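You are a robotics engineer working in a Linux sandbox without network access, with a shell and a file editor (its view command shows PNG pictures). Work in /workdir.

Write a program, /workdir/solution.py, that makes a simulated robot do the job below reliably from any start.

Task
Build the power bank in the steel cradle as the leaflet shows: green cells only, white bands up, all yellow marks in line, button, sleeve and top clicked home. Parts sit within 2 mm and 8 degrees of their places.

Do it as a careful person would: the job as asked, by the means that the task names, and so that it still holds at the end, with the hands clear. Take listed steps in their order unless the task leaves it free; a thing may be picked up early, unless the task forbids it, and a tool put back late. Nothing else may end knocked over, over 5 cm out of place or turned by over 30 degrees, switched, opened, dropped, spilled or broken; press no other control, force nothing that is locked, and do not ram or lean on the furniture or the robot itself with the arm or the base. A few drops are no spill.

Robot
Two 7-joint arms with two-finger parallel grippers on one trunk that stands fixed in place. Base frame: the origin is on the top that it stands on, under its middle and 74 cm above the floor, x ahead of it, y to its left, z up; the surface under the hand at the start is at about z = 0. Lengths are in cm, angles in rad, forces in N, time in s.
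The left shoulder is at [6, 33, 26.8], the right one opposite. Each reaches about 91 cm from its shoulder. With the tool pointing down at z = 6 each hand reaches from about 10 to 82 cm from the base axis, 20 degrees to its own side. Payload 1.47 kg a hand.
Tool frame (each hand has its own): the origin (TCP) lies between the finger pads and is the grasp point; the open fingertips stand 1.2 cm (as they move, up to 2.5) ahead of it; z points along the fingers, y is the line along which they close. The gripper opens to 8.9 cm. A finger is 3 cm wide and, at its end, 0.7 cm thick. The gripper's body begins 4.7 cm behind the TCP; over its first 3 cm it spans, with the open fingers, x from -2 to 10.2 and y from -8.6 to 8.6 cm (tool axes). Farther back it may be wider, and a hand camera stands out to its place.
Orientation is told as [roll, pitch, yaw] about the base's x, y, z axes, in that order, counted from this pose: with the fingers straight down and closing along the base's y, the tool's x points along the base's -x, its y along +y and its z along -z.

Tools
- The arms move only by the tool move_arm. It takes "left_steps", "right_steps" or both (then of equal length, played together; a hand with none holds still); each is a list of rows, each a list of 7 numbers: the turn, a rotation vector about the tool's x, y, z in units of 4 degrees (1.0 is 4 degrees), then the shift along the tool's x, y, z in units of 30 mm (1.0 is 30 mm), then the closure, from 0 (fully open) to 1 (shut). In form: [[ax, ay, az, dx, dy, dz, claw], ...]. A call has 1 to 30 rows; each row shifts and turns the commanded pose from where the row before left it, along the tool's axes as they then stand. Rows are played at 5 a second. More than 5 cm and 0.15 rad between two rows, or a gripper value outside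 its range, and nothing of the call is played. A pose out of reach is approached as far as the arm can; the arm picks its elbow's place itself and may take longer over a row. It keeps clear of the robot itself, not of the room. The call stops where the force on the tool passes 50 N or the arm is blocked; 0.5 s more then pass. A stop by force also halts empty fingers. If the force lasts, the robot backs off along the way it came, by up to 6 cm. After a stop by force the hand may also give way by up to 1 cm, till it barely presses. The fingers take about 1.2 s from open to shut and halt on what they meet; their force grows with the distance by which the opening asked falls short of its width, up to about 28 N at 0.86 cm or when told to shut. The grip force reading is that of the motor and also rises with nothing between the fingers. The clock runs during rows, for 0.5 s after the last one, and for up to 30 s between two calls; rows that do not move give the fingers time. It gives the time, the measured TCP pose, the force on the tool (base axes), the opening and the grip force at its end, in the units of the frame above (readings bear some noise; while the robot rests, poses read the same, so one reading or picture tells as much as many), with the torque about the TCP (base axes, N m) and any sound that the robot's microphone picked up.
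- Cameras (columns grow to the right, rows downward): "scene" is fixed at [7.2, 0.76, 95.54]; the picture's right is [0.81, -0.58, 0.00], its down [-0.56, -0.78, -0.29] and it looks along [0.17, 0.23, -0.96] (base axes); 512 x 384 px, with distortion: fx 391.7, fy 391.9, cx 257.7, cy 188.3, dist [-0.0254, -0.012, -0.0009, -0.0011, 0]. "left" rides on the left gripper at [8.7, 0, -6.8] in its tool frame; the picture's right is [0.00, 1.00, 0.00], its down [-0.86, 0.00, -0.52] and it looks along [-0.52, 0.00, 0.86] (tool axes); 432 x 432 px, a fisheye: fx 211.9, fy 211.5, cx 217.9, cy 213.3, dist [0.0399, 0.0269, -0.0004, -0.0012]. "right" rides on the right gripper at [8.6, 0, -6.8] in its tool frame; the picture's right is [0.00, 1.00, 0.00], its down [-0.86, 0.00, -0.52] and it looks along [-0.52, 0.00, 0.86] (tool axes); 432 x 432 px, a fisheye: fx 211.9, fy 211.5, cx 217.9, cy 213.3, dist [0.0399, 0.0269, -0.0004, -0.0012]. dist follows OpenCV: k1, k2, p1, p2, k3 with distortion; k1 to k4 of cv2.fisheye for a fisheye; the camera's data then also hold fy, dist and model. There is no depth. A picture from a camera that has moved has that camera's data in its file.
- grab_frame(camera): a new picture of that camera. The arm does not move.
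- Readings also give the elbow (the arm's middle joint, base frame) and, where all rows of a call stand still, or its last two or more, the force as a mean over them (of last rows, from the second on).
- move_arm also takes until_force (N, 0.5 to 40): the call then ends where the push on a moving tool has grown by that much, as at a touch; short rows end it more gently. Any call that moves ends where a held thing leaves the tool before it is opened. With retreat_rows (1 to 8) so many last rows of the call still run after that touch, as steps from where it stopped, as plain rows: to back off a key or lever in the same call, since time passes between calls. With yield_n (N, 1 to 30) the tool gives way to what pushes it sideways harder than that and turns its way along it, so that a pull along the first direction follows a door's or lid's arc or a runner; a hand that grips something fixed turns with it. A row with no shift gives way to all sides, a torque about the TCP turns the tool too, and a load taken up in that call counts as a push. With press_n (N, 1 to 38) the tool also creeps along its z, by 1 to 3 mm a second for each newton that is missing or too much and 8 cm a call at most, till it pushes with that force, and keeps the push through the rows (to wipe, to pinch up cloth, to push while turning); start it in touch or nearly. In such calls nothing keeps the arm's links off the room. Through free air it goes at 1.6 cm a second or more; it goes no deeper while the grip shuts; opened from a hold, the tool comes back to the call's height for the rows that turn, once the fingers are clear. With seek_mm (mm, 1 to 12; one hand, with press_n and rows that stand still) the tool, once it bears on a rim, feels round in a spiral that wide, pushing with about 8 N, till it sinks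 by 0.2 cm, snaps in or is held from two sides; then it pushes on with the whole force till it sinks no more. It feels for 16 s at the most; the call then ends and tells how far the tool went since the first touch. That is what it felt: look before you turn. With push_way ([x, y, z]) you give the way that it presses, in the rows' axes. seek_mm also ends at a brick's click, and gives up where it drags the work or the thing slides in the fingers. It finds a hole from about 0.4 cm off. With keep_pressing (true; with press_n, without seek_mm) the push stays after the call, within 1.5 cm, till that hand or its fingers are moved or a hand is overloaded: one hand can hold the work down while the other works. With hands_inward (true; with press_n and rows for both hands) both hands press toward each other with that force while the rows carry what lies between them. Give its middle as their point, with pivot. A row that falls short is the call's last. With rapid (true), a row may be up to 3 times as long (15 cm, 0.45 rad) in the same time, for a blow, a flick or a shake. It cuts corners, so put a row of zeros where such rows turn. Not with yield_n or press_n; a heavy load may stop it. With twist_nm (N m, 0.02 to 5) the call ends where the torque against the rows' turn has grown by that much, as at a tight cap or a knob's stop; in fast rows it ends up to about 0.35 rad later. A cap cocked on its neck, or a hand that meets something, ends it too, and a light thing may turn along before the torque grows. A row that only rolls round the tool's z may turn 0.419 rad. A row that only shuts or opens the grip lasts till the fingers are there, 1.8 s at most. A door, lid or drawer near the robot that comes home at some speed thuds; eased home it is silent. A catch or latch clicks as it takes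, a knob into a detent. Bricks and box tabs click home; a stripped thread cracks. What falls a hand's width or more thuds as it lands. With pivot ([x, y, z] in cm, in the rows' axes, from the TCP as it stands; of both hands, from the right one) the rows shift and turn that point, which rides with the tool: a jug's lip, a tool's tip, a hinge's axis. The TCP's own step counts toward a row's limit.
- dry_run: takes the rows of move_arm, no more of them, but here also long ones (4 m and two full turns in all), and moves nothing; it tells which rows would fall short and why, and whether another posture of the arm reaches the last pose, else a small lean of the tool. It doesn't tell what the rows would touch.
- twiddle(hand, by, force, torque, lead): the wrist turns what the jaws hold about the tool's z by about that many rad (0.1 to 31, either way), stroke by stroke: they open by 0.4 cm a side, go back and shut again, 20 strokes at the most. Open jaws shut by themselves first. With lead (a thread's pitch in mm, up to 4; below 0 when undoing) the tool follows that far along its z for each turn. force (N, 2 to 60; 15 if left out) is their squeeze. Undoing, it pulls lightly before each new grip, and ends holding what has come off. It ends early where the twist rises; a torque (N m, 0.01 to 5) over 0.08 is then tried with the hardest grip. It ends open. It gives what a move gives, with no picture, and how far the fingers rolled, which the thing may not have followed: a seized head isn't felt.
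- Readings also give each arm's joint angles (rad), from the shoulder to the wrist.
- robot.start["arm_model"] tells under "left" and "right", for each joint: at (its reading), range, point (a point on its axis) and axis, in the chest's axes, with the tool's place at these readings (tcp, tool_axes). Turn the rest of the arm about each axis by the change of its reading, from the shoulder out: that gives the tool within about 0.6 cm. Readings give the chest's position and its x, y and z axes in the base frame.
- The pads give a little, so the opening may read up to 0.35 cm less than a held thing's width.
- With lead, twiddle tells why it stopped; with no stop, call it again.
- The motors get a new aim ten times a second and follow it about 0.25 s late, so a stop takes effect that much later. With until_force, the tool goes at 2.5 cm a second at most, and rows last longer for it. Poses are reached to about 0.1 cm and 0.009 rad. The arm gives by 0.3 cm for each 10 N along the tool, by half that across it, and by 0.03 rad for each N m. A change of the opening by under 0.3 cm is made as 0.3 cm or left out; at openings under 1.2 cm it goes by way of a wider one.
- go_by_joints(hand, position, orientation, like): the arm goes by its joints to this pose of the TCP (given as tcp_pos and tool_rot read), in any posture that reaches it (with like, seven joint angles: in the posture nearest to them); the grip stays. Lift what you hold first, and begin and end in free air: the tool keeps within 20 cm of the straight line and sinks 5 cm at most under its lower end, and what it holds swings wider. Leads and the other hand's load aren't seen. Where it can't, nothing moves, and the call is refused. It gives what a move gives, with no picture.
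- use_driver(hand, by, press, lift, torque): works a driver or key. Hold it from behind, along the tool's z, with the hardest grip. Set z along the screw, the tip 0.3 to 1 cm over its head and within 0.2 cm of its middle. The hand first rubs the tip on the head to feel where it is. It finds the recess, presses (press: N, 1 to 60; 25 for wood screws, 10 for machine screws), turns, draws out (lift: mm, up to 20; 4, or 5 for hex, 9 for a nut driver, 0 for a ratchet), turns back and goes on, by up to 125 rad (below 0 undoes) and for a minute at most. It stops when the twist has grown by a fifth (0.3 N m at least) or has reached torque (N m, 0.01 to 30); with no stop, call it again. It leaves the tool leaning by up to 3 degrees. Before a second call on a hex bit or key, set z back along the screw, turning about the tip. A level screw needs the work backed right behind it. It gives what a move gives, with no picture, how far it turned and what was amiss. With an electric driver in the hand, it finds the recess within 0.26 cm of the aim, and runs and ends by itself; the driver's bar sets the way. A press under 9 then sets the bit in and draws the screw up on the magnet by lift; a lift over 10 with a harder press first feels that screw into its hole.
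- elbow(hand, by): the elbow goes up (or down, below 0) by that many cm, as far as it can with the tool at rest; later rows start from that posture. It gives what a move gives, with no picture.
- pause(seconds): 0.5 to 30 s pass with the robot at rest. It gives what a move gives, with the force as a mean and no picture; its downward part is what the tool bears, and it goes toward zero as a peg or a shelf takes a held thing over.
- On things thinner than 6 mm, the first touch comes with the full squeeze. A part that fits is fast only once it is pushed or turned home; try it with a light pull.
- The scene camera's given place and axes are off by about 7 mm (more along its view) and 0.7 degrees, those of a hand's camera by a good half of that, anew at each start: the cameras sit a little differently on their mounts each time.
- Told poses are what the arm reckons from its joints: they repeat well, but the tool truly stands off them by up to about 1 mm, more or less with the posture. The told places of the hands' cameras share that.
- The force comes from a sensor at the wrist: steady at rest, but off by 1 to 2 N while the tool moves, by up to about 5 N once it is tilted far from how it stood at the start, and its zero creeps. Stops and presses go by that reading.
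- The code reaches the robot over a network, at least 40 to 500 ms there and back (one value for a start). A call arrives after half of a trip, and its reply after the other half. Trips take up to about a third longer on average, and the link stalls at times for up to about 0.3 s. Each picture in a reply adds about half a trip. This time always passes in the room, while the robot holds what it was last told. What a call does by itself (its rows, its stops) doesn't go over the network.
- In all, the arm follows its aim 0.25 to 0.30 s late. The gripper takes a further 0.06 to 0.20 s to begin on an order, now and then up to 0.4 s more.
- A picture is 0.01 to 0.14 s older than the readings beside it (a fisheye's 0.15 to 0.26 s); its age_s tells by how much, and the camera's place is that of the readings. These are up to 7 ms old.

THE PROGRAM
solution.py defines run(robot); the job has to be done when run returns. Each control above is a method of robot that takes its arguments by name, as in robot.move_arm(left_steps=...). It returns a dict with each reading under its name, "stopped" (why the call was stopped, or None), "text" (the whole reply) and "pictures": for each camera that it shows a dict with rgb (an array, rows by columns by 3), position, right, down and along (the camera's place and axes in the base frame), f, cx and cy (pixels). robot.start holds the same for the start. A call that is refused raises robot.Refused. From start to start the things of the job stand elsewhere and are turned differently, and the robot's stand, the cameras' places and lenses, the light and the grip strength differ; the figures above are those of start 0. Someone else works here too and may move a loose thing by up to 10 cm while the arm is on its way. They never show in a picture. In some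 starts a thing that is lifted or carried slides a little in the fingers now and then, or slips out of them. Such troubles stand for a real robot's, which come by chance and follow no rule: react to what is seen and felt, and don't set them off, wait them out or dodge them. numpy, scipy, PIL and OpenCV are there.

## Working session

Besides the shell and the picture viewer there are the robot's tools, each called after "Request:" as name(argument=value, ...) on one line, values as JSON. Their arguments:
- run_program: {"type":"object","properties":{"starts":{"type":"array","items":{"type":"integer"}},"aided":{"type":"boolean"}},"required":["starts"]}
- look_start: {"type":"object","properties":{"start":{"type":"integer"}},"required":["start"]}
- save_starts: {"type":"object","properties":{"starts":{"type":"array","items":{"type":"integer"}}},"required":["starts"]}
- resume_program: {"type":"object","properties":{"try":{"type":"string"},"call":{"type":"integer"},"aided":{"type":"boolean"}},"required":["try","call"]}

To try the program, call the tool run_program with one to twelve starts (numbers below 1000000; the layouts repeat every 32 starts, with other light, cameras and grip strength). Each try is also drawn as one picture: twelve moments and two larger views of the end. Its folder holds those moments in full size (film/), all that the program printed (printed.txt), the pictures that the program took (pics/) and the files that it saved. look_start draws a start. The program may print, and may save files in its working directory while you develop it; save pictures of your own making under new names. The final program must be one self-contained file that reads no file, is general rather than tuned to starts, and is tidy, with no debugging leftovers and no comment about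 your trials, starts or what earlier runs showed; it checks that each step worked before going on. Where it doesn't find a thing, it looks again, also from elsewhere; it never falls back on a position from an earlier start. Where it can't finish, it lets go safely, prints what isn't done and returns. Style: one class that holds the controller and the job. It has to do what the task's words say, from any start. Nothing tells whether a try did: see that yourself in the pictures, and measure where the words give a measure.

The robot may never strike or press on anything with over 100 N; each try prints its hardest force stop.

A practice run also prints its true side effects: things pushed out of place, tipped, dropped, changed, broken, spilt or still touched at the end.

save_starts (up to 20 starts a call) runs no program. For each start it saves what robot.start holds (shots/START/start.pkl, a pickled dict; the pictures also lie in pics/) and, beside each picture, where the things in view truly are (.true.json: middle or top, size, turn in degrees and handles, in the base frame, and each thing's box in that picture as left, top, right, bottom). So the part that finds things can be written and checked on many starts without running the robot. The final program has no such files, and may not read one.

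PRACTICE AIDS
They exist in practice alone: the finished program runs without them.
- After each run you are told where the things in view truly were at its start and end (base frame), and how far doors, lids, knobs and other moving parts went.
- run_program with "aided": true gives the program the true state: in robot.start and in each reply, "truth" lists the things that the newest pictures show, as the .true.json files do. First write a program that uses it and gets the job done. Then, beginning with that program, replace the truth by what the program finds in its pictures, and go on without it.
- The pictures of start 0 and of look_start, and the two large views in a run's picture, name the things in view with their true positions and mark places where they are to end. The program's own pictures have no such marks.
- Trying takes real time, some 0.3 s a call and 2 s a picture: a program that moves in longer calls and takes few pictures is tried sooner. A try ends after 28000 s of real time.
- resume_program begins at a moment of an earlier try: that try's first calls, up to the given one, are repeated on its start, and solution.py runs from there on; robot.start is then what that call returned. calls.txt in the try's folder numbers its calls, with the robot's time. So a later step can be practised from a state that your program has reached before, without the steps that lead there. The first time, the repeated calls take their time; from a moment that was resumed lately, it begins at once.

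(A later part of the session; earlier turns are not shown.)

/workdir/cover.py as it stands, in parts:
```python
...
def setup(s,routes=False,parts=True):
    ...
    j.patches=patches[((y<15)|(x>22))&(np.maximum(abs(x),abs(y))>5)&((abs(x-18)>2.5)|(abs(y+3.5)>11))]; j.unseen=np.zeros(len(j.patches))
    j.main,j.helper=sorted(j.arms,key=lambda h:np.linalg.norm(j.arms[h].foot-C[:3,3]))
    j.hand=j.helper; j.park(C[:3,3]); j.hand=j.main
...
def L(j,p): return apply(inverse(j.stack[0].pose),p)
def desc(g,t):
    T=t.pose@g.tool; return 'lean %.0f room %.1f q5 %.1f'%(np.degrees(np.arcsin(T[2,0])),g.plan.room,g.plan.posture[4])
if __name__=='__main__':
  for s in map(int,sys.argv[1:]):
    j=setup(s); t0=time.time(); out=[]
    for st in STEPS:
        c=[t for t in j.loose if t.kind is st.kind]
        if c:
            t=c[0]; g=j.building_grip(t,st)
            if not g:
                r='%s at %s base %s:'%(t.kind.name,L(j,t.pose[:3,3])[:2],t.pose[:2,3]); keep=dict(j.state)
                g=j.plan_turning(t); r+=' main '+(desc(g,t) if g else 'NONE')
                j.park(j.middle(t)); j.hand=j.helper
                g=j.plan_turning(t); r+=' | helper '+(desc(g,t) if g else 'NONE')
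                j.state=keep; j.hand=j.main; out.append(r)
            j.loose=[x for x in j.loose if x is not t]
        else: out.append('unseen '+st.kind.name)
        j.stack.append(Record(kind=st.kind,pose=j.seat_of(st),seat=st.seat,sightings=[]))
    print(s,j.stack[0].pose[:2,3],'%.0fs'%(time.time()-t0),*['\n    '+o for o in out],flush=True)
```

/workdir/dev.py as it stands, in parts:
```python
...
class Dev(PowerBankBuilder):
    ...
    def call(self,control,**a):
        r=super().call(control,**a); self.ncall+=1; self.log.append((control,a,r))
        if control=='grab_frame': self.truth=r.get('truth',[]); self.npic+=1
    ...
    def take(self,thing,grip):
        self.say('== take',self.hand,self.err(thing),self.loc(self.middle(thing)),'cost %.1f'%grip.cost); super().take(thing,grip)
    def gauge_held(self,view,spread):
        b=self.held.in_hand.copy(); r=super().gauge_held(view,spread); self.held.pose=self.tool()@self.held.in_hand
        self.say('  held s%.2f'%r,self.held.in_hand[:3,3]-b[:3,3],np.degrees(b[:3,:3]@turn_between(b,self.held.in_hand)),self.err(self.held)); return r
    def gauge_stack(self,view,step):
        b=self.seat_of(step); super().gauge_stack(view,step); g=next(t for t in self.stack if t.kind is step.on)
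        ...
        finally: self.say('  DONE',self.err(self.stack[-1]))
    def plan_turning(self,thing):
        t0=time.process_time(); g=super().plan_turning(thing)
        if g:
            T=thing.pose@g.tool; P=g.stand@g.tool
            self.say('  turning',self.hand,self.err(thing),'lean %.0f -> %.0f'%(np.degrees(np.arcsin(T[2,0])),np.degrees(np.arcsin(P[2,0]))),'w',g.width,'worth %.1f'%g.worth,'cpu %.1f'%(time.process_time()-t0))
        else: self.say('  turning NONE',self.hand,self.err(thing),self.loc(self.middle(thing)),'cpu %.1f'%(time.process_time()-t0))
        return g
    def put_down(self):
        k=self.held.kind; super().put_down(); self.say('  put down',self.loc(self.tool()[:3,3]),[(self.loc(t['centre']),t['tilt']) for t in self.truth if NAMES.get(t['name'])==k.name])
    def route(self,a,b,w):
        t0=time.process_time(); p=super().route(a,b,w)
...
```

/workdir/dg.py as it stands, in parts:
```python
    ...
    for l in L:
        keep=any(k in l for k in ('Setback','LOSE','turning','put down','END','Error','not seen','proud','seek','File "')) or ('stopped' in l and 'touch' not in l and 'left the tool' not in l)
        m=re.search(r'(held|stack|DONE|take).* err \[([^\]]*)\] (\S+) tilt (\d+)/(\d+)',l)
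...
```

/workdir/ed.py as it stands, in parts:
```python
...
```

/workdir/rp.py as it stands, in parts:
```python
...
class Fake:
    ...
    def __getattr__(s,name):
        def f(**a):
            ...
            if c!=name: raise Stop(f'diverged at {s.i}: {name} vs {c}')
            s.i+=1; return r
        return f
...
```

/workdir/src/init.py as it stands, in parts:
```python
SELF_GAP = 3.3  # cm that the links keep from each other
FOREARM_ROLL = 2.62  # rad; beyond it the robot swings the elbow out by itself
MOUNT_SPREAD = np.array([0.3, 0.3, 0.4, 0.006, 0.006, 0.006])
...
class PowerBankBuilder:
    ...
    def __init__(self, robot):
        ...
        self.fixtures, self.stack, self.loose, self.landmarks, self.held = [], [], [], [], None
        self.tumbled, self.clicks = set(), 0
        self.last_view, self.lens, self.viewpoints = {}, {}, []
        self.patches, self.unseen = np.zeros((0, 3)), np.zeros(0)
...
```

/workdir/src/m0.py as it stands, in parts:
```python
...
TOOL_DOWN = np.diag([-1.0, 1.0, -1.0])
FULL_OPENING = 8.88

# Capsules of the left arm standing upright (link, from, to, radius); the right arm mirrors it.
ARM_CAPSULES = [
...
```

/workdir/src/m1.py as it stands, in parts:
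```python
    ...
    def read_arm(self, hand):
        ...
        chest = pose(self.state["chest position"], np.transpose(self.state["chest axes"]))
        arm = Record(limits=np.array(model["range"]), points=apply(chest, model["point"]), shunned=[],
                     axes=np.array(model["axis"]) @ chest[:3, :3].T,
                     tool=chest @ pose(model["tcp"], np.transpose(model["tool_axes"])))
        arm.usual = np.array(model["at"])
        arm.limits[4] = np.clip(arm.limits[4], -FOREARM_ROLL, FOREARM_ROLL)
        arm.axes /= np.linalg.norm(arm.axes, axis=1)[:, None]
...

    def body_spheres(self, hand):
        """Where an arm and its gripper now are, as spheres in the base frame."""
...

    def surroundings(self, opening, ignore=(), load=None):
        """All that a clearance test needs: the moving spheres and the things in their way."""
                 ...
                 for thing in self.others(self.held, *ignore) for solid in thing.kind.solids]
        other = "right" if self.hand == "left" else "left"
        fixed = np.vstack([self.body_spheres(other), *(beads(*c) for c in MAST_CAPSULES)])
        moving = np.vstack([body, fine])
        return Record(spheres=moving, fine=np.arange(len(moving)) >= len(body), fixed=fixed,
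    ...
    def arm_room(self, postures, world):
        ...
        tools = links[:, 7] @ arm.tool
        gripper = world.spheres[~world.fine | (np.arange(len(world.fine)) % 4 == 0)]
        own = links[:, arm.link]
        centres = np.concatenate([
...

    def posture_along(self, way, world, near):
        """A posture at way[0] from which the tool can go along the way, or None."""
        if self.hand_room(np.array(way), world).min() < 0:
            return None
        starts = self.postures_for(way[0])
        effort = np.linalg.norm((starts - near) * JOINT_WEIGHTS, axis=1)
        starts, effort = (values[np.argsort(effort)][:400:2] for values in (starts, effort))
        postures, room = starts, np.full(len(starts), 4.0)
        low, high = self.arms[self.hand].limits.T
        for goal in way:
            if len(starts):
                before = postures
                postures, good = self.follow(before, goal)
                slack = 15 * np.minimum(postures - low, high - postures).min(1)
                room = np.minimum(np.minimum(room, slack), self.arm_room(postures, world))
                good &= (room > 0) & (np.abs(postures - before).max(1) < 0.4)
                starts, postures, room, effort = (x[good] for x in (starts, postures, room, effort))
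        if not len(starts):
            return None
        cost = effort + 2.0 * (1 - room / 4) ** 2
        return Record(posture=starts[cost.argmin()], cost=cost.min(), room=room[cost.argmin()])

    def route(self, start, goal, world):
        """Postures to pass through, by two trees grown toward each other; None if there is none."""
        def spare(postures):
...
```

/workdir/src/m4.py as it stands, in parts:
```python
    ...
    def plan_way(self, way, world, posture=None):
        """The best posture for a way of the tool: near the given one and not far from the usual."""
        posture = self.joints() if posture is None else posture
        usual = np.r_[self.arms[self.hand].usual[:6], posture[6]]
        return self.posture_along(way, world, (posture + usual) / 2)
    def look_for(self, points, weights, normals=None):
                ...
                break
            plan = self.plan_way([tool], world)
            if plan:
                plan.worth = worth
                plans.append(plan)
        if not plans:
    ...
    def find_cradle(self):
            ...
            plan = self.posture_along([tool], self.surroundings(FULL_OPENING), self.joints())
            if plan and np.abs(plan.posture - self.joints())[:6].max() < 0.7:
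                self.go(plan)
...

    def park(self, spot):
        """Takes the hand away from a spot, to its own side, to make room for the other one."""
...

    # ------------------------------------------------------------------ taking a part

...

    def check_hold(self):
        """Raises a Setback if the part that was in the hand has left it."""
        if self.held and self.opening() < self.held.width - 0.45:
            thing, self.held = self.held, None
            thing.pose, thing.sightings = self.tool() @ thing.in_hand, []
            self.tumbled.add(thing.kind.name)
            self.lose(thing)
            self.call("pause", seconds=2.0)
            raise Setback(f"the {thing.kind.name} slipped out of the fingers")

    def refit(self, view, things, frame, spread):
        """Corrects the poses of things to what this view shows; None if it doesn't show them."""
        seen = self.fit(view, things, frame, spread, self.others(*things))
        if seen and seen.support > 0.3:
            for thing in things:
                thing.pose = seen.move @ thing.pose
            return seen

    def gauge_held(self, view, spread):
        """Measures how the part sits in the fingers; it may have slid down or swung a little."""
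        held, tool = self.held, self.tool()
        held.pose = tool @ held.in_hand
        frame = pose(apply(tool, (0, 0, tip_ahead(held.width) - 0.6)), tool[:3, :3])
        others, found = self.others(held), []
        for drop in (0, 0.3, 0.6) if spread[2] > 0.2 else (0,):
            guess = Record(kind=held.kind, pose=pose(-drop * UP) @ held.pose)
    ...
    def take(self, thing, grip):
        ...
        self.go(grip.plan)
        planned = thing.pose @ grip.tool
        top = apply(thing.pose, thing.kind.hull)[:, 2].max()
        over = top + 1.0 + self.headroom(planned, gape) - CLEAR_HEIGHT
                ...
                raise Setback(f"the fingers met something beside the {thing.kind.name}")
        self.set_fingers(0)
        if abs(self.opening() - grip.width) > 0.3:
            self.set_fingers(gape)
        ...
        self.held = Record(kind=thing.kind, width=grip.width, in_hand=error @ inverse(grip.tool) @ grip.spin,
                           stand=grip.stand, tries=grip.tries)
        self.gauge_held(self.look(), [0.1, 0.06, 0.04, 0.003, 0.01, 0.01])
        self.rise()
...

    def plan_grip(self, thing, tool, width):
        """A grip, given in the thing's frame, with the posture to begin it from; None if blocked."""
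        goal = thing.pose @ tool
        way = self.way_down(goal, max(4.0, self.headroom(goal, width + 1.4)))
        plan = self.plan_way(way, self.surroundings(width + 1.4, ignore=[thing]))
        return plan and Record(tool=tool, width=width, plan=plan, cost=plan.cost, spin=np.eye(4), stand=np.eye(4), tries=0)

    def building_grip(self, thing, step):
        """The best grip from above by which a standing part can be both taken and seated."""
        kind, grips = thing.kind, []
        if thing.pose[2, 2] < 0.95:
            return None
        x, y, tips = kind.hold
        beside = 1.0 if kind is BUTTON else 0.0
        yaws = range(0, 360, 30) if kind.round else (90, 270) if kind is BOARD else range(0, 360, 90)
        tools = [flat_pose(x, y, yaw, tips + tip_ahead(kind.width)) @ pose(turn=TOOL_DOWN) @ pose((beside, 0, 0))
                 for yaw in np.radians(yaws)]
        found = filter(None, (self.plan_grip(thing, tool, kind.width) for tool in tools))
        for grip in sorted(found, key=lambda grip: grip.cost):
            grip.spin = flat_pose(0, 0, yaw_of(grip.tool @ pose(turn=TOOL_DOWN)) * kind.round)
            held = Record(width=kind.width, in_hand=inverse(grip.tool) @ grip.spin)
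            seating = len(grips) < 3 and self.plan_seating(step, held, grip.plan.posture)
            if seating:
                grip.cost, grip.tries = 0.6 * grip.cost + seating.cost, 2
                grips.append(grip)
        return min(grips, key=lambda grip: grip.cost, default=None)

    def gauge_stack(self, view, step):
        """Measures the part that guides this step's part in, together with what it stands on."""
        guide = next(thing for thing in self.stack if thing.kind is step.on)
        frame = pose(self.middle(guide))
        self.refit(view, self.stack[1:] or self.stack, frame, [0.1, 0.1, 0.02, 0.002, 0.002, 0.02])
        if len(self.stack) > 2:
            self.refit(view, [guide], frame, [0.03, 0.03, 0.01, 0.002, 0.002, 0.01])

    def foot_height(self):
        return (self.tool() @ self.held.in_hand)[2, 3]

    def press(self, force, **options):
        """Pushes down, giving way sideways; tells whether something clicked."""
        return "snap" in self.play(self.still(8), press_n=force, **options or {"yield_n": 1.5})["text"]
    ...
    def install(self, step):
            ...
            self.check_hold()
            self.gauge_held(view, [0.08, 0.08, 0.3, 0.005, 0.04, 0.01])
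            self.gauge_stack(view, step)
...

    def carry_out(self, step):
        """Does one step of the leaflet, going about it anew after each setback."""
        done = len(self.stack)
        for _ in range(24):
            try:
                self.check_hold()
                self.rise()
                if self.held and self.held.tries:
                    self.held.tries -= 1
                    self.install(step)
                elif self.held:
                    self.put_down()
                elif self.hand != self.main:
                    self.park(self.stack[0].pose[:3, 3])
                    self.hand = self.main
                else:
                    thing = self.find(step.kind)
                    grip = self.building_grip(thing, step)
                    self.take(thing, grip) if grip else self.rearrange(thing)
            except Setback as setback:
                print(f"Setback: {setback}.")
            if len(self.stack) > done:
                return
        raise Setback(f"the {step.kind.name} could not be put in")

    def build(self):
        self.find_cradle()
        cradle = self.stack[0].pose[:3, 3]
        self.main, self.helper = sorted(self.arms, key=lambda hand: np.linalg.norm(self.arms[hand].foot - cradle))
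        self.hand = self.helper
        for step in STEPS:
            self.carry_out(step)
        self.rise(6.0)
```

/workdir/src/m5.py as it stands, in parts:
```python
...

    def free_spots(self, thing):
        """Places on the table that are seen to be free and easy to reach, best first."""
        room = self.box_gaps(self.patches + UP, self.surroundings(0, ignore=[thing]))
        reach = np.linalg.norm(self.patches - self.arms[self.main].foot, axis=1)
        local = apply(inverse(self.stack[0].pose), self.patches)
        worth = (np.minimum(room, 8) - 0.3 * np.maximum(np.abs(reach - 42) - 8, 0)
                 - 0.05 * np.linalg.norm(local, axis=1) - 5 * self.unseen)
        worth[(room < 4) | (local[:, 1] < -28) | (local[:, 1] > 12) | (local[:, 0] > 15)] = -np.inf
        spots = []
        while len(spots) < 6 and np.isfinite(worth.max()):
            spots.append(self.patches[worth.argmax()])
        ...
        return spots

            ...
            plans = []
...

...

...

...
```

```bash
cd /workdir; cp -r src src_v15; python3 - <<'E'
from ed import *
sub('m1','''        arm = Record(limits=np.array(model["range"]), points=apply(chest, model["point"]), shunned=[],
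                     axes=np.array(model["axis"]) @ chest[:3, :3].T,
                     tool=chest @ pose(model["tcp"], np.transpose(model["tool_axes"])))
        arm.usual = np.array(model["at"])
''','''        arm = Record(limits=np.array(model["range"]), points=apply(chest, model["point"]),
                     axes=np.array(model["axis"]) @ chest[:3, :3].T,
                     tool=chest @ pose(model["tcp"], np.transpose(model["tool_axes"])),
                     usual=np.array(model["at"]), rest=None, shunned=[])
''')
between('m1','    def body_spheres','    def surroundings','''    def body_spheres(self, hand, posture=None):
        """An arm and its gripper as spheres in the base frame, as it stands or in a posture."""
        arm = self.arms[hand]
        links = self.links(arm, (self.joints(hand) if posture is None else posture)[None])[0]
        own = [[*apply(links[i], s[:3]), s[3]] for i, s in zip(arm.link, arm.spheres)]
        gripper = np.vstack(self.hand_spheres(self.opening(hand)))
        tool = self.tool(hand) if posture is None else links[7] @ arm.tool
        gripper[:, :3] = apply(tool, gripper[:, :3])
        return np.vstack([own, gripper])

''')
sub('m1','''        other = "right" if self.hand == "left" else "left"
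        fixed = np.vstack([self.body_spheres(other), *(beads(*c) for c in MAST_CAPSULES)])
''','''        other = OTHER[self.hand]
        fixed = np.vstack([self.body_spheres(other, self.arms[other].rest),
                           *(beads(*capsule) for capsule in MAST_CAPSULES)])
''','''        gripper = world.spheres[~world.fine | (np.arange(len(world.fine)) % 4 == 0)]
''','''        chosen = ~world.fine | (np.arange(len(world.fine)) % 3 == 0)
        gripper = (world.spheres - np.outer(world.fine, (0, 0, 0, FINGER_LEEWAY)))[chosen]
''')
between('m1','    def posture_along','    def route','''    def posture_along(self, way, world, near):
        """The roomiest handy posture at way[0] from which the tool can go that way, or None."""
        if self.hand_room(np.array(way), world).min() < 0:
            return None
        postures = self.postures_for(way[-1])
        effort = np.linalg.norm((postures - near) * JOINT_WEIGHTS, axis=1)
        postures = postures[np.argsort(effort)][:480:3]
        room = np.full(len(postures), 4.0)
        low, high = self.arms[self.hand].limits.T
        for goal in way[::-1]:
            if len(postures):
                before = postures
                postures, good = self.follow(before, goal)
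                slack = 15 * np.minimum(postures - low, high - postures).min(1)
                room = np.minimum(np.minimum(room, slack), self.arm_room(postures, world))
                good &= (room > LEAST_ROOM) & (np.abs(postures - before).max(1) < 0.4)
                postures, room = postures[good], room[good]
        if not len(postures):
            return None
        cost = (np.linalg.norm((postures - near) * JOINT_WEIGHTS, axis=1)
                + 2 * (1 - room / 4) ** 2 + 3 * np.maximum(0.5 - room, 0))
        return Record(posture=postures[cost.argmin()], cost=cost.min(), room=room[cost.argmin()])

''')
sub('init','FOREARM_ROLL =','''FINGER_LEEWAY = 1.3  # cm by which the fingers may come nearer
LEAST_ROOM = -0.7  # cm of the safety margins that may be used up where there is no other way
FOREARM_ROLL =''','''        self.tumbled, self.clicks = set(), 0
''','''        self.tumbled, self.clicks, self.setbacks = set(), 0, 0
''')
sub('m0','FULL_OPENING = 8.88\n','FULL_OPENING = 8.88\nOTHER = {"left": "right", "right": "left"}\n')
sub('m4','''        posture = self.joints() if posture is None else posture
''','''        posture = self.joints() if posture is None else posture
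''','''            plan = self.plan_way([tool], world)
            if plan:
                plan.worth = worth
''','''            plan = self.plan_way([tool], world)
            if plan and plan.room > 0.8:
                plan.worth = worth
''','''            if plan and np.abs(plan.posture - self.joints())[:6].max() < 0.7:''','''            if plan and plan.room > 0 and np.abs(plan.posture - self.joints())[:6].max() < 0.7:''')
between('m4','    def park(','    # ------------------------------------------------------------------ taking','''    def plan_rest(self):
        """A posture in which this arm waits, high up and out of the other one's way."""
        world, plans, cradle = self.surroundings(FULL_OPENING), [], self.stack[0].pose[:3, 3]
        for bearing, yaw in itertools.product(np.arange(-1, 1.1, 0.5), np.arange(4) * np.pi / 2):
            tool = pose(self.arms[self.hand].foot) @ flat_pose(0, 0, bearing)
            tool = tool @ flat_pose(30, 0, yaw, 48) @ pose(turn=TOOL_DOWN)
            plan = self.plan_way([tool], world)
            if plan:
                plan.cost -= 0.1 * min(abs(tool[1, 3]), 45) + 0.1 * min(np.linalg.norm((tool[:3, 3] - cradle)[:2]), 45)
                plans.append(plan)
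        return min(plans, key=lambda plan: plan.cost).posture if plans else self.joints()

    def change_hands(self):
        """Sends the working arm to its rest and goes on with the other one."""
        arm = self.arms[self.hand]
        self.go(Record(posture=arm.rest))
        self.hand = OTHER[self.hand]

''')
between('m4','    def check_hold','    def refit','''    def check_hold(self):
        """Raises a Setback if the fingers have closed further on the part that they held."""
        held = self.held
        if not held or self.opening() > held.width - 0.35:
            return
        self.call("pause", seconds=2.0)
        if self.opening() > 0.6 * held.width:
            held.width = self.opening()
            self.gauge_held(self.look(), 2.0)
            raise Setback(f"the {held.kind.name} slid in the fingers")
        held.pose, held.sightings, self.held = self.tool() @ held.in_hand, [], None
        self.tumbled.add(held.kind.name)
        self.lose(held)
        self.set_fingers(6.0)
        raise Setback(f"the {held.kind.name} slipped out of the fingers")

''')
sub('m4','''    def gauge_held(self, view, spread):
        """Measures how the part sits in the fingers; it may have slid down or swung a little."""
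        held, tool = self.held, self.tool()
''','''    def gauge_held(self, view, slide):
        """Measures how the part sits in the fingers; it may have slid down so far, and swung."""
        held, tool = self.held, self.tool()
        spread = [0.08, 0.08, 0.3, 0.005, 0.04, 0.01] if slide else [0.1, 0.06, 0.04, 0.003, 0.01, 0.01]
''','for drop in (0, 0.3, 0.6) if spread[2] > 0.2 else (0,):','for drop in np.arange(0, slide + 0.01, 0.3):',
'self.gauge_held(self.look(), [0.1, 0.06, 0.04, 0.003, 0.01, 0.01])','self.gauge_held(self.look(), 0)',
'self.gauge_held(view, [0.08, 0.08, 0.3, 0.005, 0.04, 0.01])','self.gauge_held(view, 0.9)',
'''        planned = thing.pose @ grip.tool
''','''        planned = grip.goal
''','''        self.set_fingers(0)
''','''        if np.linalg.norm(self.tool()[:3, 3] - goal[:3, 3]) > 0.35:
            self.arms[self.hand].shunned.append(self.joints())
            raise Setback(f"the hand fell short of the {thing.kind.name}")
        self.set_fingers(0)
''','''                           stand=grip.stand, tries=grip.tries)''','''                           stand=grip.stand, tries=grip.tries)''')
between('m4','    def plan_grip','    def gauge_stack','''    def plan_grip(self, thing, tool, width):
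        """A grip, given in the thing's frame, with the posture to begin it from; None if blocked."""
        goal = thing.pose @ tool
        way = self.way_down(goal, max(4.0, self.headroom(goal, width + 1.4)))
        plan = self.plan_way(way, self.surroundings(width + 1.4, ignore=[thing]))
        return plan and Record(hand=self.hand, tool=tool, goal=goal, width=width, plan=plan, room=plan.room,
                               cost=plan.cost + self.random.uniform(0, 0.5) * self.setbacks,
                               spin=np.eye(4), stand=np.eye(4), tries=0)

    def building_grip(self, thing, step):
        """The best grip from above by which a standing part can be both taken and seated."""
        kind, grips = thing.kind, []
        if thing.pose[2, 2] < 0.95:
            return None
        x, y, tips = kind.hold
        beside = 1.0 if kind is BUTTON else 0.0
        yaws = range(0, 360, 30) if kind.round else (90, 270) if kind is BOARD else range(0, 360, 90)
        tools = [flat_pose(x, y, yaw, tips + tip_ahead(kind.width)) @ pose(turn=TOOL_DOWN) @ pose((beside, 0, 0))
                 for yaw in np.radians(yaws)]
        found = filter(None, (self.plan_grip(thing, tool, kind.width) for tool in tools))
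        for grip in sorted(found, key=lambda grip: grip.cost)[:2 if kind.round else 4]:
            grip.spin = flat_pose(0, 0, yaw_of(grip.tool @ pose(turn=TOOL_DOWN)) * kind.round)
            held = Record(width=kind.width, in_hand=inverse(grip.tool) @ grip.spin)
            seating = self.plan_seating(step, held, grip.plan.posture)
            if seating:
                grip.cost, grip.tries = 0.6 * grip.cost + seating.cost, 2
                grip.room = min(grip.room, seating.room)
                grip.worth = 3 - grip.cost / 10 - 3 * max(0, 1 - grip.room)
                grips.append(grip)
        return max(grips, key=lambda grip: grip.worth, default=None)

    def with_either_hand(self, planner, *arguments):
        """The grips that a planner finds for the working hand and, short of room, for the other."""
        working, grips = self.hand, []
        for self.hand in (working, OTHER[working]):
            grip = planner(*arguments)
            if grip:
                grip.worth += 0.5 * (self.hand == working)
                grips.append(grip)
                if grip.room > 0.8:
                    break
        self.hand = working
        return grips

    def fetch(self, step):
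        """Finds a step's part and takes it up, to seat it or else to set it down in a better way."""
        thing = self.find(step.kind)
        grips = self.with_either_hand(self.building_grip, thing, step)
        if not any(grip.room > 0.3 for grip in grips):
            grips += self.with_either_hand(self.turning_grip, thing)
        if not grips:
            self.lose(thing, 4.0)
            raise Setback(f"neither hand can get at the {thing.kind.name}")
        grip = max(grips, key=lambda grip: grip.worth)
        if grip.hand != self.hand:
            self.change_hands()
        for _ in range(4 - self.views_taken[self.hand]):
            self.look_for(np.array([self.middle(t) + t.kind.height * UP for t in self.loose + self.stack]),
                          np.array([1.0 + 3 * (t is thing) for t in self.loose + self.stack]))
        self.take(thing, grip)

''')
between('m4','    def carry_out',None,'''    def carry_out(self, step):
        """Does one step of the leaflet, going about it anew after each setback."""
        done, self.setbacks = len(self.stack), 0
        for _ in range(24):
            try:
                self.check_hold()
                self.rise()
                if not self.held:
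                    self.fetch(step)
                elif self.held.tries:
                    self.held.tries -= 1
                    self.install(step)
                else:
                    self.put_down(step)
            except Setback as setback:
                self.setbacks += 1
                print(f"Setback: {setback}.")
            if len(self.stack) > done:
                return
        raise Setback(f"the {step.kind.name} could not be put in")

    def build(self):
        self.find_cradle()
        cradle = self.stack[0].pose[:3, 3]
        self.hand = max(self.arms, key=lambda hand: np.linalg.norm(self.arms[hand].foot - cradle))
        self.arms[self.hand].rest = self.plan_rest()
        self.change_hands()
        self.arms[self.hand].rest = self.plan_rest()
        for step in STEPS:
            self.carry_out(step)
        self.rise(6.0)
''')
between('m5','    def free_spots','    def level_closings','''    def free_spots(self, thing):
        """Places on the table that are seen to be free and are easy to reach, best first."""
        room = self.box_gaps(self.patches + UP, self.surroundings(0, ignore=[thing]))
        reaches = [np.linalg.norm(self.patches - arm.foot, axis=1) for arm in self.arms.values()]
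        own = np.linalg.norm(self.patches - self.arms[self.hand].foot, axis=1)
        x, y, _ = apply(inverse(self.stack[0].pose), self.patches).T
        worth = (np.minimum(room, 8) - 0.4 * np.maximum(32 - np.min(reaches, axis=0), 0)
                 - 0.3 * np.maximum(own - 62, 0) - 0.3 * np.maximum(-14 - x, 0) - 0.3 * np.maximum(y - 6, 0)
                 - 0.08 * np.linalg.norm(self.patches - self.middle(thing), axis=1) - 5 * self.unseen)
        worth[(room < 4) | (y < -28) | (y > 12) | (x > 15)] = -np.inf
        spots = []
        while len(spots) < 6 and np.isfinite(worth.max()):
            spots.append(self.patches[worth.argmax()])
            worth[np.linalg.norm(self.patches - spots[-1], axis=1) < 5] = -np.inf
        return spots

    def putting_plans(self, thing, held, posture):
        """Ways down to free spots for a part so held, best first; held.stand is how it is to stand."""
        world = self.surroundings(held.width + 1.4, ignore=[thing])
        for spot in self.free_spots(thing):
            plans = []
            for yaw in np.arange(12) * np.pi / 6:
                tool = self.resting(held.kind, flat_pose(0, 0, yaw) @ held.stand, spot) @ inverse(held.in_hand)
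                height = max(self.headroom(tool, held.width, self.load_of(held)), self.headroom(tool, held.width + 1.4))
                plan = self.plan_way(self.way_down(tool, height), world, posture)
                if plan and plan.room > 0.5:
                    plan.tool = tool
                    plans.append(plan)
            yield from sorted(plans, key=lambda plan: plan.cost)[:2]

    def put_down(self, step):
        """Sets the held part down on a free spot from which it can be built in, if there is one."""
        held, plans = self.held, []
        for plan in self.putting_plans(held, held, self.joints()):
            upright = self.resting(held.kind, pose(turn=np.round(held.stand[:3, :3], 9)), (0, 0, 0))
            there = Record(kind=held.kind, pose=plan.tool @ held.in_hand)
            grips = self.with_either_hand(self.building_grip, there, step)
            plans.append((max((min(grip.room, 1) for grip in grips), default=-1), plan))
            if plans[-1][0] == 1 or there.pose[2, 2] < 0.95:
                break
        if not plans:
            raise Setback(f"there is no free spot for the {held.kind.name}")
        plan = max(plans, key=lambda entry: entry[0])[1]
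        self.go(plan)
        self.feel_down(pose(1.2 * UP) @ plan.tool, 0.8)
        self.feel_down(pose(-0.5 * UP) @ plan.tool, 0.15)
        held.pose, held.sightings, self.held = self.tool() @ held.in_hand, [], None
        self.set_fingers(held.width + 1.4)
        self.call("pause", seconds=1.0)
        self.rise()
        self.lose(held, 4.0)
        self.look()

''')
sub('m5','''            upright = self.resting(held.kind, pose(turn=np.round(held.stand[:3, :3], 9)), (0, 0, 0))
''','','''            grips = self.with_either_hand(self.building_grip, there, step)
''','''            self.held = None
            grips = self.with_either_hand(self.building_grip, there, step)
            self.held = held
''')
between('m5','    def turning_grips',None,'''    def leaning_grips(self, thing):
        """Grips that lean this way or that, each with a turn toward upright, best first."""
        kind, up, grips = thing.kind, thing.pose[:3, 2], []
        upright = up[2] > 0.95
        aim = apply(thing.pose, np.add(kind.hold, 0.5 * UP) if upright else kind.middle)
        tips_over = 0.6 < kind.height / kind.width < 1.4
        for closing, width in self.level_closings(thing):
            down = np.cross(closing, np.cross(closing, UP)) / np.linalg.norm(closing[:2])
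            straight = pose(aim, np.column_stack([np.cross(closing, down), closing, down]))
            needed = 0 if upright or abs(closing @ up) > 0.5 else np.arctan2(np.cross(up, UP) @ closing, up[2])
            turns = {0.0, *(np.sign(needed) * min(abs(needed), most) for most in (1.92, 1.75, np.pi / 2, 1.1 if tips_over else np.pi / 2))}
            for turn, lean in itertools.product(turns, np.radians(np.arange(-40, 71, 10))):
                stand, found = pose(turn=closing * turn) @ pose(turn=thing.pose[:3, :3]), []
                for beside in (0, 0.5, -0.5, 0.9, -0.9, 1.2, -1.2) if -0.72 < lean + turn < 1.33 else ():
                    tool = straight @ pose(turn=(0, lean, 0)) @ pose((beside, 0, 0))
                    put = self.resting(kind, stand, (0, 0, 0)) @ inverse(thing.pose) @ tool
                    depth = min(0.8, *((T[2, 3] - 1.5 * abs(T[2, 0]) - 0.12) / -T[2, 2] for T in (tool, put)))
                    worth = (4 * abs(turn) + 3 * min(depth, 0.5) - 0.6 * beside ** 2
                             - max(0, -lean, -lean - turn) - 0.5 * max(0, lean, lean + turn))
                    tool = inverse(thing.pose) @ tool @ pose((0, 0, depth - tip_ahead(width)))
                    if depth > 0.1:
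                        found.append(Record(worth=worth, tool=tool, width=width, stand=stand))
                grips += sorted(found, key=lambda grip: -grip.worth)[:1]
        return sorted(grips, key=lambda grip: -grip.worth)

    def turning_grip(self, thing):
        """The best grip by which this hand can move a part to a free spot, nearer to upright."""
        grips = []
        for option in self.leaning_grips(thing):
            if sum(grip.worth > option.worth - 0.2 for grip in grips) > 3:
                break
            put = self.resting(thing.kind, option.stand, (0, 0, 0)) @ option.tool
            body = self.hand_spheres(option.width + 1.4)[0]
            clear = (apply(put, body[:, :3])[:, 2] - body[:, 3]).min() > 0.5
            grip = clear and self.plan_grip(thing, option.tool, option.width)
            if grip:
                grip.stand = option.stand
                grip.worth = option.worth - grip.cost / 10 - 1.5 * max(0, 1 - grip.room)
                grips.append(grip)
        for grip in sorted(grips, key=lambda grip: -grip.worth)[:8]:
            held = Record(kind=thing.kind, width=grip.width, in_hand=inverse(grip.tool), stand=grip.stand)
            if next(self.putting_plans(thing, held, grip.plan.posture), None):
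                return grip
''')
sub('dev.py','def gauge_held(self,view,spread):','def gauge_held(self,view,spread):','def plan_turning(self,thing):','def turning_grip(self,thing):','super().plan_turning(thing)','super().turning_grip(thing)',
"'worth %.1f'%g.worth,","'worth %.1f room %.1f q5 %.1f'%(g.worth,g.room,g.plan.posture[4]),",
'def put_down(self):','def put_down(self,step):','super().put_down();','super().put_down(step);',
"'cost %.1f'%grip.cost)","'cost %.1f room %.1f tries %d'%(grip.cost,grip.room,grip.tries))",
'''        r=super().call(control,**a); self''','''        try: r=super().call(control,**a)
        except self.robot.Refused as e:
            self.log.append((control,a,None)); self.say('REFUSED',control,e,self.joints(),np.array(a.get('like',[]))); raise
        self''')
sub('rp.py','s.i+=1; return r','s.i+=1\n            if r is None: raise s.Refused("refused")\n            return r')
sub('dg.py',"'File \"')","'File \"','REFUSED','leant')")
between('cover.py','    j.main,j.helper=','def L(','''    j.hand=max(j.arms,key=lambda h:np.linalg.norm(j.arms[h].foot-C[:3,3]))
    j.arms[j.hand].rest=j.plan_rest(); j.change_hands(); j.arms[j.hand].rest=j.plan_rest()
    j.views_taken={'left':9,'right':9}
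    return j
''')
between('cover.py','def desc(',None,'''def desc(g,t):
    T=t.pose@g.tool; return '%s lean %.0f room %.1f q5 %.1f worth %.1f'%(g.hand,np.degrees(np.arcsin(T[2,0])),g.room,g.plan.posture[4],g.worth)
def play(j,t,st,out):
    j.find=lambda k:t
    def take(thing,g):
        j.go(g.plan); j.g=g
        j.loose=[x for x in j.loose if x is not thing]
        j.held=Record(kind=thing.kind,width=g.width,in_hand=inverse(g.tool)@g.spin,stand=g.stand,tries=g.tries)
    j.take=take
    def feel(goal,*a):
        q=j.joints()[None]; T=j.tool()
        for u in np.linspace(0,1,5): q,_=j.follow(q,pose(T[:3,3]*(1-u)+u*goal[:3,3],goal[:3,:3]))
        j.put(q[0])
    j.feel_down=feel; j.set_fingers=j.call=j.look=lambda *a,**k:None; j.rise=lambda *a:feel(pose(8.5*UP)@j.tool())
    def lose(h,*a): j.new=h
    j.lose=lose; h0=j.hand
    for n in range(3):
        t0=time.time(); r='%s at %s base %s:'%(t.kind.name,L(j,t.pose[:3,3])[:2],t.pose[:2,3])
        try:
            j.fetch(st); g=j.g
            if n or not g.tries or g.hand!=h0 or g.room<0.8: out.append(r+(' direct ' if g.tries else ' MOVE ')+desc(g,t)+' %.0fs'%(time.time()-t0))
            if g.tries:
                j.go(j.plan_seating(st,j.held,j.joints())); j.held=None; return
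            j.others(); j.put_down(st); t=j.new; t.pose[2,3]+=0.5; j.loose.append(t); j.find=lambda k:t
        except Setback as e: out.append(r+' FAIL '+str(e)); j.held=None; j.loose=[x for x in j.loose if x is not t]; return
if __name__=='__main__':
  for s in map(int,sys.argv[1:]):
    j=setup(s,True); t0=time.time(); out=[]
    for st in STEPS:
        c=[t for t in j.loose if t.kind is st.kind]
        if c: play(j,c[0],st,out)
        else: out.append('unseen '+st.kind.name)
        j.stack.append(Record(kind=st.kind,pose=j.seat_of(st),seat=st.seat,sightings=[]))
    print(s,j.stack[0].pose[:2,3],'%.0fs'%(time.time()-t0),'rests',*[j.tools_at(j.arms[h].rest,h)[0][:3,3] for h in j.arms],*['\\n    '+o for o in out],flush=True)
''')
E
python3 mk.py; (python3 cover.py 2 5 8 13 18 20 1 > v/c1.txt 2>&1 &  python3 cover.py 0 21 23 24 30 6 12 17 31 > v/c2.txt 2>&1; wait); cat v/c1.txt v/c2.txt
```

```text
Still running in the background as job /tmp/bash_jobs.1000/698c55fa8012 (pid 3692).
```

```bash
cd /workdir; sleep 120; cat v/c1.txt v/c2.txt
```

```text
2 [32.6 27. ] 56s rests [32.32 47.38 48.  ] [ 32.31 -47.38  48.  ] 
    top at [ 14.5 -29.3] base [ 3.3 12.5]: MOVE left lean 40 room 0.4 q5 -2.3 worth -0.5 5s 
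    top at [-12.5   7. ] base [39.6 39.5]: direct left lean 0 room 3.8 q5 0.1 worth 3.4 1s
5 [32.6 27. ] 46s rests [32.31 47.39 48.  ] [ 32.3  -47.37  48.  ] 
    board at [ 10.9 -27.6] base [ 5.  16.1]: MOVE left lean 20 room 1.7 q5 2.5 worth 1.3 5s 
    board at [-12.5   7. ] base [39.6 39.5]: direct left lean 0 room 4.0 q5 0.2 worth 3.4 0s
8 [32.6 27. ] 97s rests [32.33 47.37 48.  ] [ 32.32 -47.39  48.  ] 
    cell at [  3.3 -23.1] base [ 9.5 23.7]: MOVE left lean -30 room 1.4 q5 0.2 worth 1.2 5s 
    cell at [-18.5   4. ] base [36.6 45.5]: direct left lean 0 room 2.9 q5 0.3 worth 3.4 2s 
    cell at [-12.3 -17.6] base [15.  39.3]: MOVE left lean -30 room 2.4 q5 0.1 worth 1.4 6s 
    cell at [-18.5   4. ] base [36.6 45.5]: direct left lean 0 room 3.2 q5 0.3 worth 3.4 2s 
    board at [ 16.  -27.6] base [ 5. 11.]: FAIL no route
13 [32.6 27. ] 65s rests [32.32 47.38 48.  ] [ 32.31 -47.38  48.  ] 
    unseen cell 
    board at [-11.7 -13.6] base [19.  38.7]: MOVE left lean 0 room 1.9 q5 -2.4 worth 1.5 9s 
    board at [-12.5   7. ] base [39.6 39.5]: direct left lean -0 room 4.0 q5 0.0 worth 3.4 0s
18 [32.6 37. ] 84s rests [22.21 58.24 48.  ] [ 32.31 -47.38  48.  ] 
    cell at [ 13.3 -30.6] base [ 2.  23.7]: FAIL no route
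20 [27.6 42. ] 66s rests [22.22 58.26 48.  ] [ 32.32 -47.36  48.  ] 
    cell at [ 10.7 -10.8] base [16.8 31.3]: MOVE left lean -10 room 1.4 q5 2.5 worth 1.4 9s 
    cell at [-18.5   7. ] base [34.6 60.5]: direct left lean -0 room 2.8 q5 -0.0 worth 3.4 3s 
    button at [  1.3 -22.8] base [ 4.8 40.7]: FAIL neither hand can get at the button 
    top at [  4.4 -10.9] base [16.7 37.6]: MOVE left lean -30 room 0.7 q5 0.2 worth 0.2 3s 
    top at [-12.5   4. ] base [31.6 54.5]: direct left lean -0 room 2.8 q5 0.2 worth 3.3 1s
1 [56.3 31.4] 28s rests [22.21 58.24 48.  ] [ 32.33 -18.62  48.  ]
0 [32.6 27. ] 69s rests [32.33 47.37 48.  ] [ 32.32 -47.39  48.  ] 
    shell at [-18.   -9.4] base [23.2 45. ]: MOVE left lean 10 room 1.6 q5 0.1 worth 1.8 3s 
    shell at [-12.5   7. ] base [39.6 39.5]: direct left lean -0 room 3.4 q5 0.3 worth 3.3 1s 
    top at [3.4 9.3] base [41.9 23.6]: MOVE left lean 20 room 4.0 q5 -0.4 worth 1.2 2s 
    top at [-12.5   7. ] base [39.6 39.5]: direct left lean -0 room 3.8 q5 0.1 worth 3.4 1s
21 [32.6 27. ] 52s rests [32.33 47.38 48.  ] [ 32.32 -47.38  48.  ]
23 [32.6 47. ] 54s rests [22.22 58.24 48.  ] [ 32.32 -47.38  48.  ] 
    cell at [  4.  -22.6] base [10. 43.]: MOVE left lean -10 room 1.2 q5 2.5 worth 1.4 7s 
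    cell at [-15.5 -14. ] base [18.6 62.5]: direct left lean 0 room 4.0 q5 -0.1 worth 3.4 4s
24 [32.6 27. ] 92s rests [32.32 47.37 48.  ] [ 32.31 -47.39  48.  ] 
    cap at [ -1.3 -17.5] base [15.1 28.3]: MOVE left lean -20 room -0.0 q5 -2.5 worth -1.7 7s 
    cap at [-12.5  -2. ] base [30.6 39.5]: direct left lean 0 room 2.3 q5 0.0 worth 3.4 1s 
    board at [  6.9 -29.5] base [ 3.1 20.1]: FAIL no route 
    top at [-20.2 -11. ] base [21.6 47.2]: MOVE left lean 30 room 1.2 q5 -0.5 worth 0.8 2s 
    top at [-15.5   4. ] base [36.6 42.5]: direct left lean -0 room 4.0 q5 0.3 worth 3.3 1s
30 [22.6 27. ] 250s rests [32.32 47.38 48.  ] [ 32.32 -47.38  48.  ] 
    cell at [ 4.3 -8.7] base [13.9 22.7]: direct left lean 0 room 0.7 q5 -2.3 worth 2.0 2s 
    cap at [  4.4 -20.7] base [ 1.9 22.6]: FAIL no route 
    board at [-21.1   3.8] base [26.4 48.1]: MOVE left lean -10 room 2.2 q5 -0.0 worth 1.5 10s 
    board at [ 5.5 10. ] base [32.6 21.5]: direct left lean -0 room 0.6 q5 0.2 worth 1.9 1s 
    button at [24.7 11. ] base [33.6  2.3]: MOVE left lean 0 room 4.0 q5 0.0 worth 1.8 4s 
    button at [11.5 10. ] base [32.6 15.5]: MOVE left lean 0 room 3.0 q5 0.4 worth 1.9 4s 
    button at [11.5 10. ] base [32.6 15.5]: MOVE left lean 0 room 3.7 q5 0.3 worth 1.9 4s 
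    top at [-13.1   9.2] base [31.8 40.1]: MOVE left lean 0 room 3.0 q5 -0.3 worth 1.9 18s 
    top at [-12.5   7. ] base [29.6 39.5]: MOVE left lean -0 room 1.9 q5 0.2 worth 1.9 3s 
    top at [-6.5 10. ] base [32.6 33.5]: MOVE left lean -0 room 2.4 q5 0.3 worth 1.9 2s
6 [32.6 47. ] 62s rests [22.21 58.25 48.  ] [ 32.33 -47.37  48.  ] 
    sleeve at [-22.8  -6.9] base [25.7 69.8]: MOVE left lean -10 room 2.1 q5 -0.1 worth 1.6 3s 
    sleeve at [-12.5  -8. ] base [24.6 59.5]: direct left lean 0 room 4.0 q5 0.1 worth 3.4 3s
12 [32.6 47. ] 37s rests [22.22 58.24 48.  ] [ 32.32 -47.38  48.  ]
17 [32.6 47. ] 48s rests [22.21 58.23 48.  ] [ 32.31 -47.39  48.  ] 
    board at [ 12.3 -13. ] base [19.6 34.7]: MOVE left lean 0 room 1.2 q5 2.5 worth 1.6 6s 
    board at [-12.5  -8. ] base [24.6 59.5]: direct left lean 0 room 4.0 q5 0.0 worth 3.4 0s
```

```bash
cd /workdir; cat v/c2.txt | tail -5; cat > tmp_a.py <<'E'
from cover import *
j=setup(30)
for st in STEPS[:7]:
    t=[t for t in j.loose if t.kind is st.kind][0]
    j.loose=[x for x in j.loose if x is not t]; j.stack.append(Record(kind=st.kind,pose=j.seat_of(st),seat=st.seat,sightings=[]))
def parts(j,q,world):
    arm=j.arms[j.hand]; links=j.links(arm,q); tools=links[:,7]@arm.tool
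    own=links[:,arm.link]; g=world.spheres[~world.fine]
    C=np.concatenate([(own[..., :3, :3] @ arm.spheres[:, :3, None])[..., 0] + own[..., :3, 3], g[:, :3] @ tools[:, :3, :3].transpose(0, 2, 1) + tools[:, None, :3, 3]],1)
    R=np.r_[arm.spheres[:,3],g[:,3]]; lk=np.r_[arm.link,np.full(len(g),7)]
    G=np.linalg.norm(C[0][:,None]-world.fixed[:,:3],axis=2)-R[:,None]-world.fixed[:,3]; G[lk<=1]=99
    a,b=np.unravel_index(G.argmin(),G.shape); return 'fixed %.1f link %d'%(G.min()-2.5,lk[a]),C[0][a],world.fixed[b]
st=STEPS[7]
for j.hand in ('left','right'):
  tool=flat_pose(0,0,0,0.2+tip_ahead(1.2))@pose(turn=TOOL_DOWN)@pose((1,0,0))
  w=j.surroundings(2,ignore=j.stack); T=j.tool_at(st,st.turns[0],9.35,inverse(tool))
  Q=j.postures_for(T); r=j.arm_room(Q,w) if len(Q) else None
  print(j.hand,T[:3,3],T[:3,0],len(Q),j.hand_room(T[None],w), r is not None and (r.max(),Q[r.argmax()],parts(j,Q[[r.argmax()]],w)))
print(j.arms['left'].rest)
E
python3 tmp_a.py
```

```text
    sleeve at [-12.5  -8. ] base [24.6 59.5]: direct left lean 0 room 4.0 q5 0.1 worth 3.4 3s
12 [32.6 47. ] 37s rests [22.22 58.24 48.  ] [ 32.32 -47.38  48.  ]
17 [32.6 47. ] 48s rests [22.21 58.23 48.  ] [ 32.31 -47.39  48.  ] 
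    board at [ 12.3 -13. ] base [19.6 34.7]: MOVE left lean 0 room 1.2 q5 2.5 worth 1.6 6s 
    board at [-12.5  -8. ] base [24.6 59.5]: direct left lean 0 room 4.0 q5 0.0 worth 3.4 0s
left [20.82 27.   12.1 ] [-1.  0.  0.] 174 [9.53] (np.float64(-2.7228348218309444), array([ 2.02,  0.99, -2.2 ,  2.87, -2.32, -1.17, -0.88]), ('fixed -2.3 link 3', array([ 0.91,  8.63, 43.39]), array([ 1.  ,  0.  , 42.18,  4.  ])))
right [20.82 27.   12.1 ] [-1.  0.  0.] 114 [9.53] (np.float64(-3.215773994745443), array([ 0.8 ,  1.99,  2.44,  1.46, -2.26,  2.27, -1.34]), ('fixed -3.2 link 7', array([15.39, 27.  , 22.32]), array([12.66, 28.59, 26.8 ,  4.7 ])))
[-0.99 -0.49  0.3   1.73  0.14  1.88 -1.75]
```

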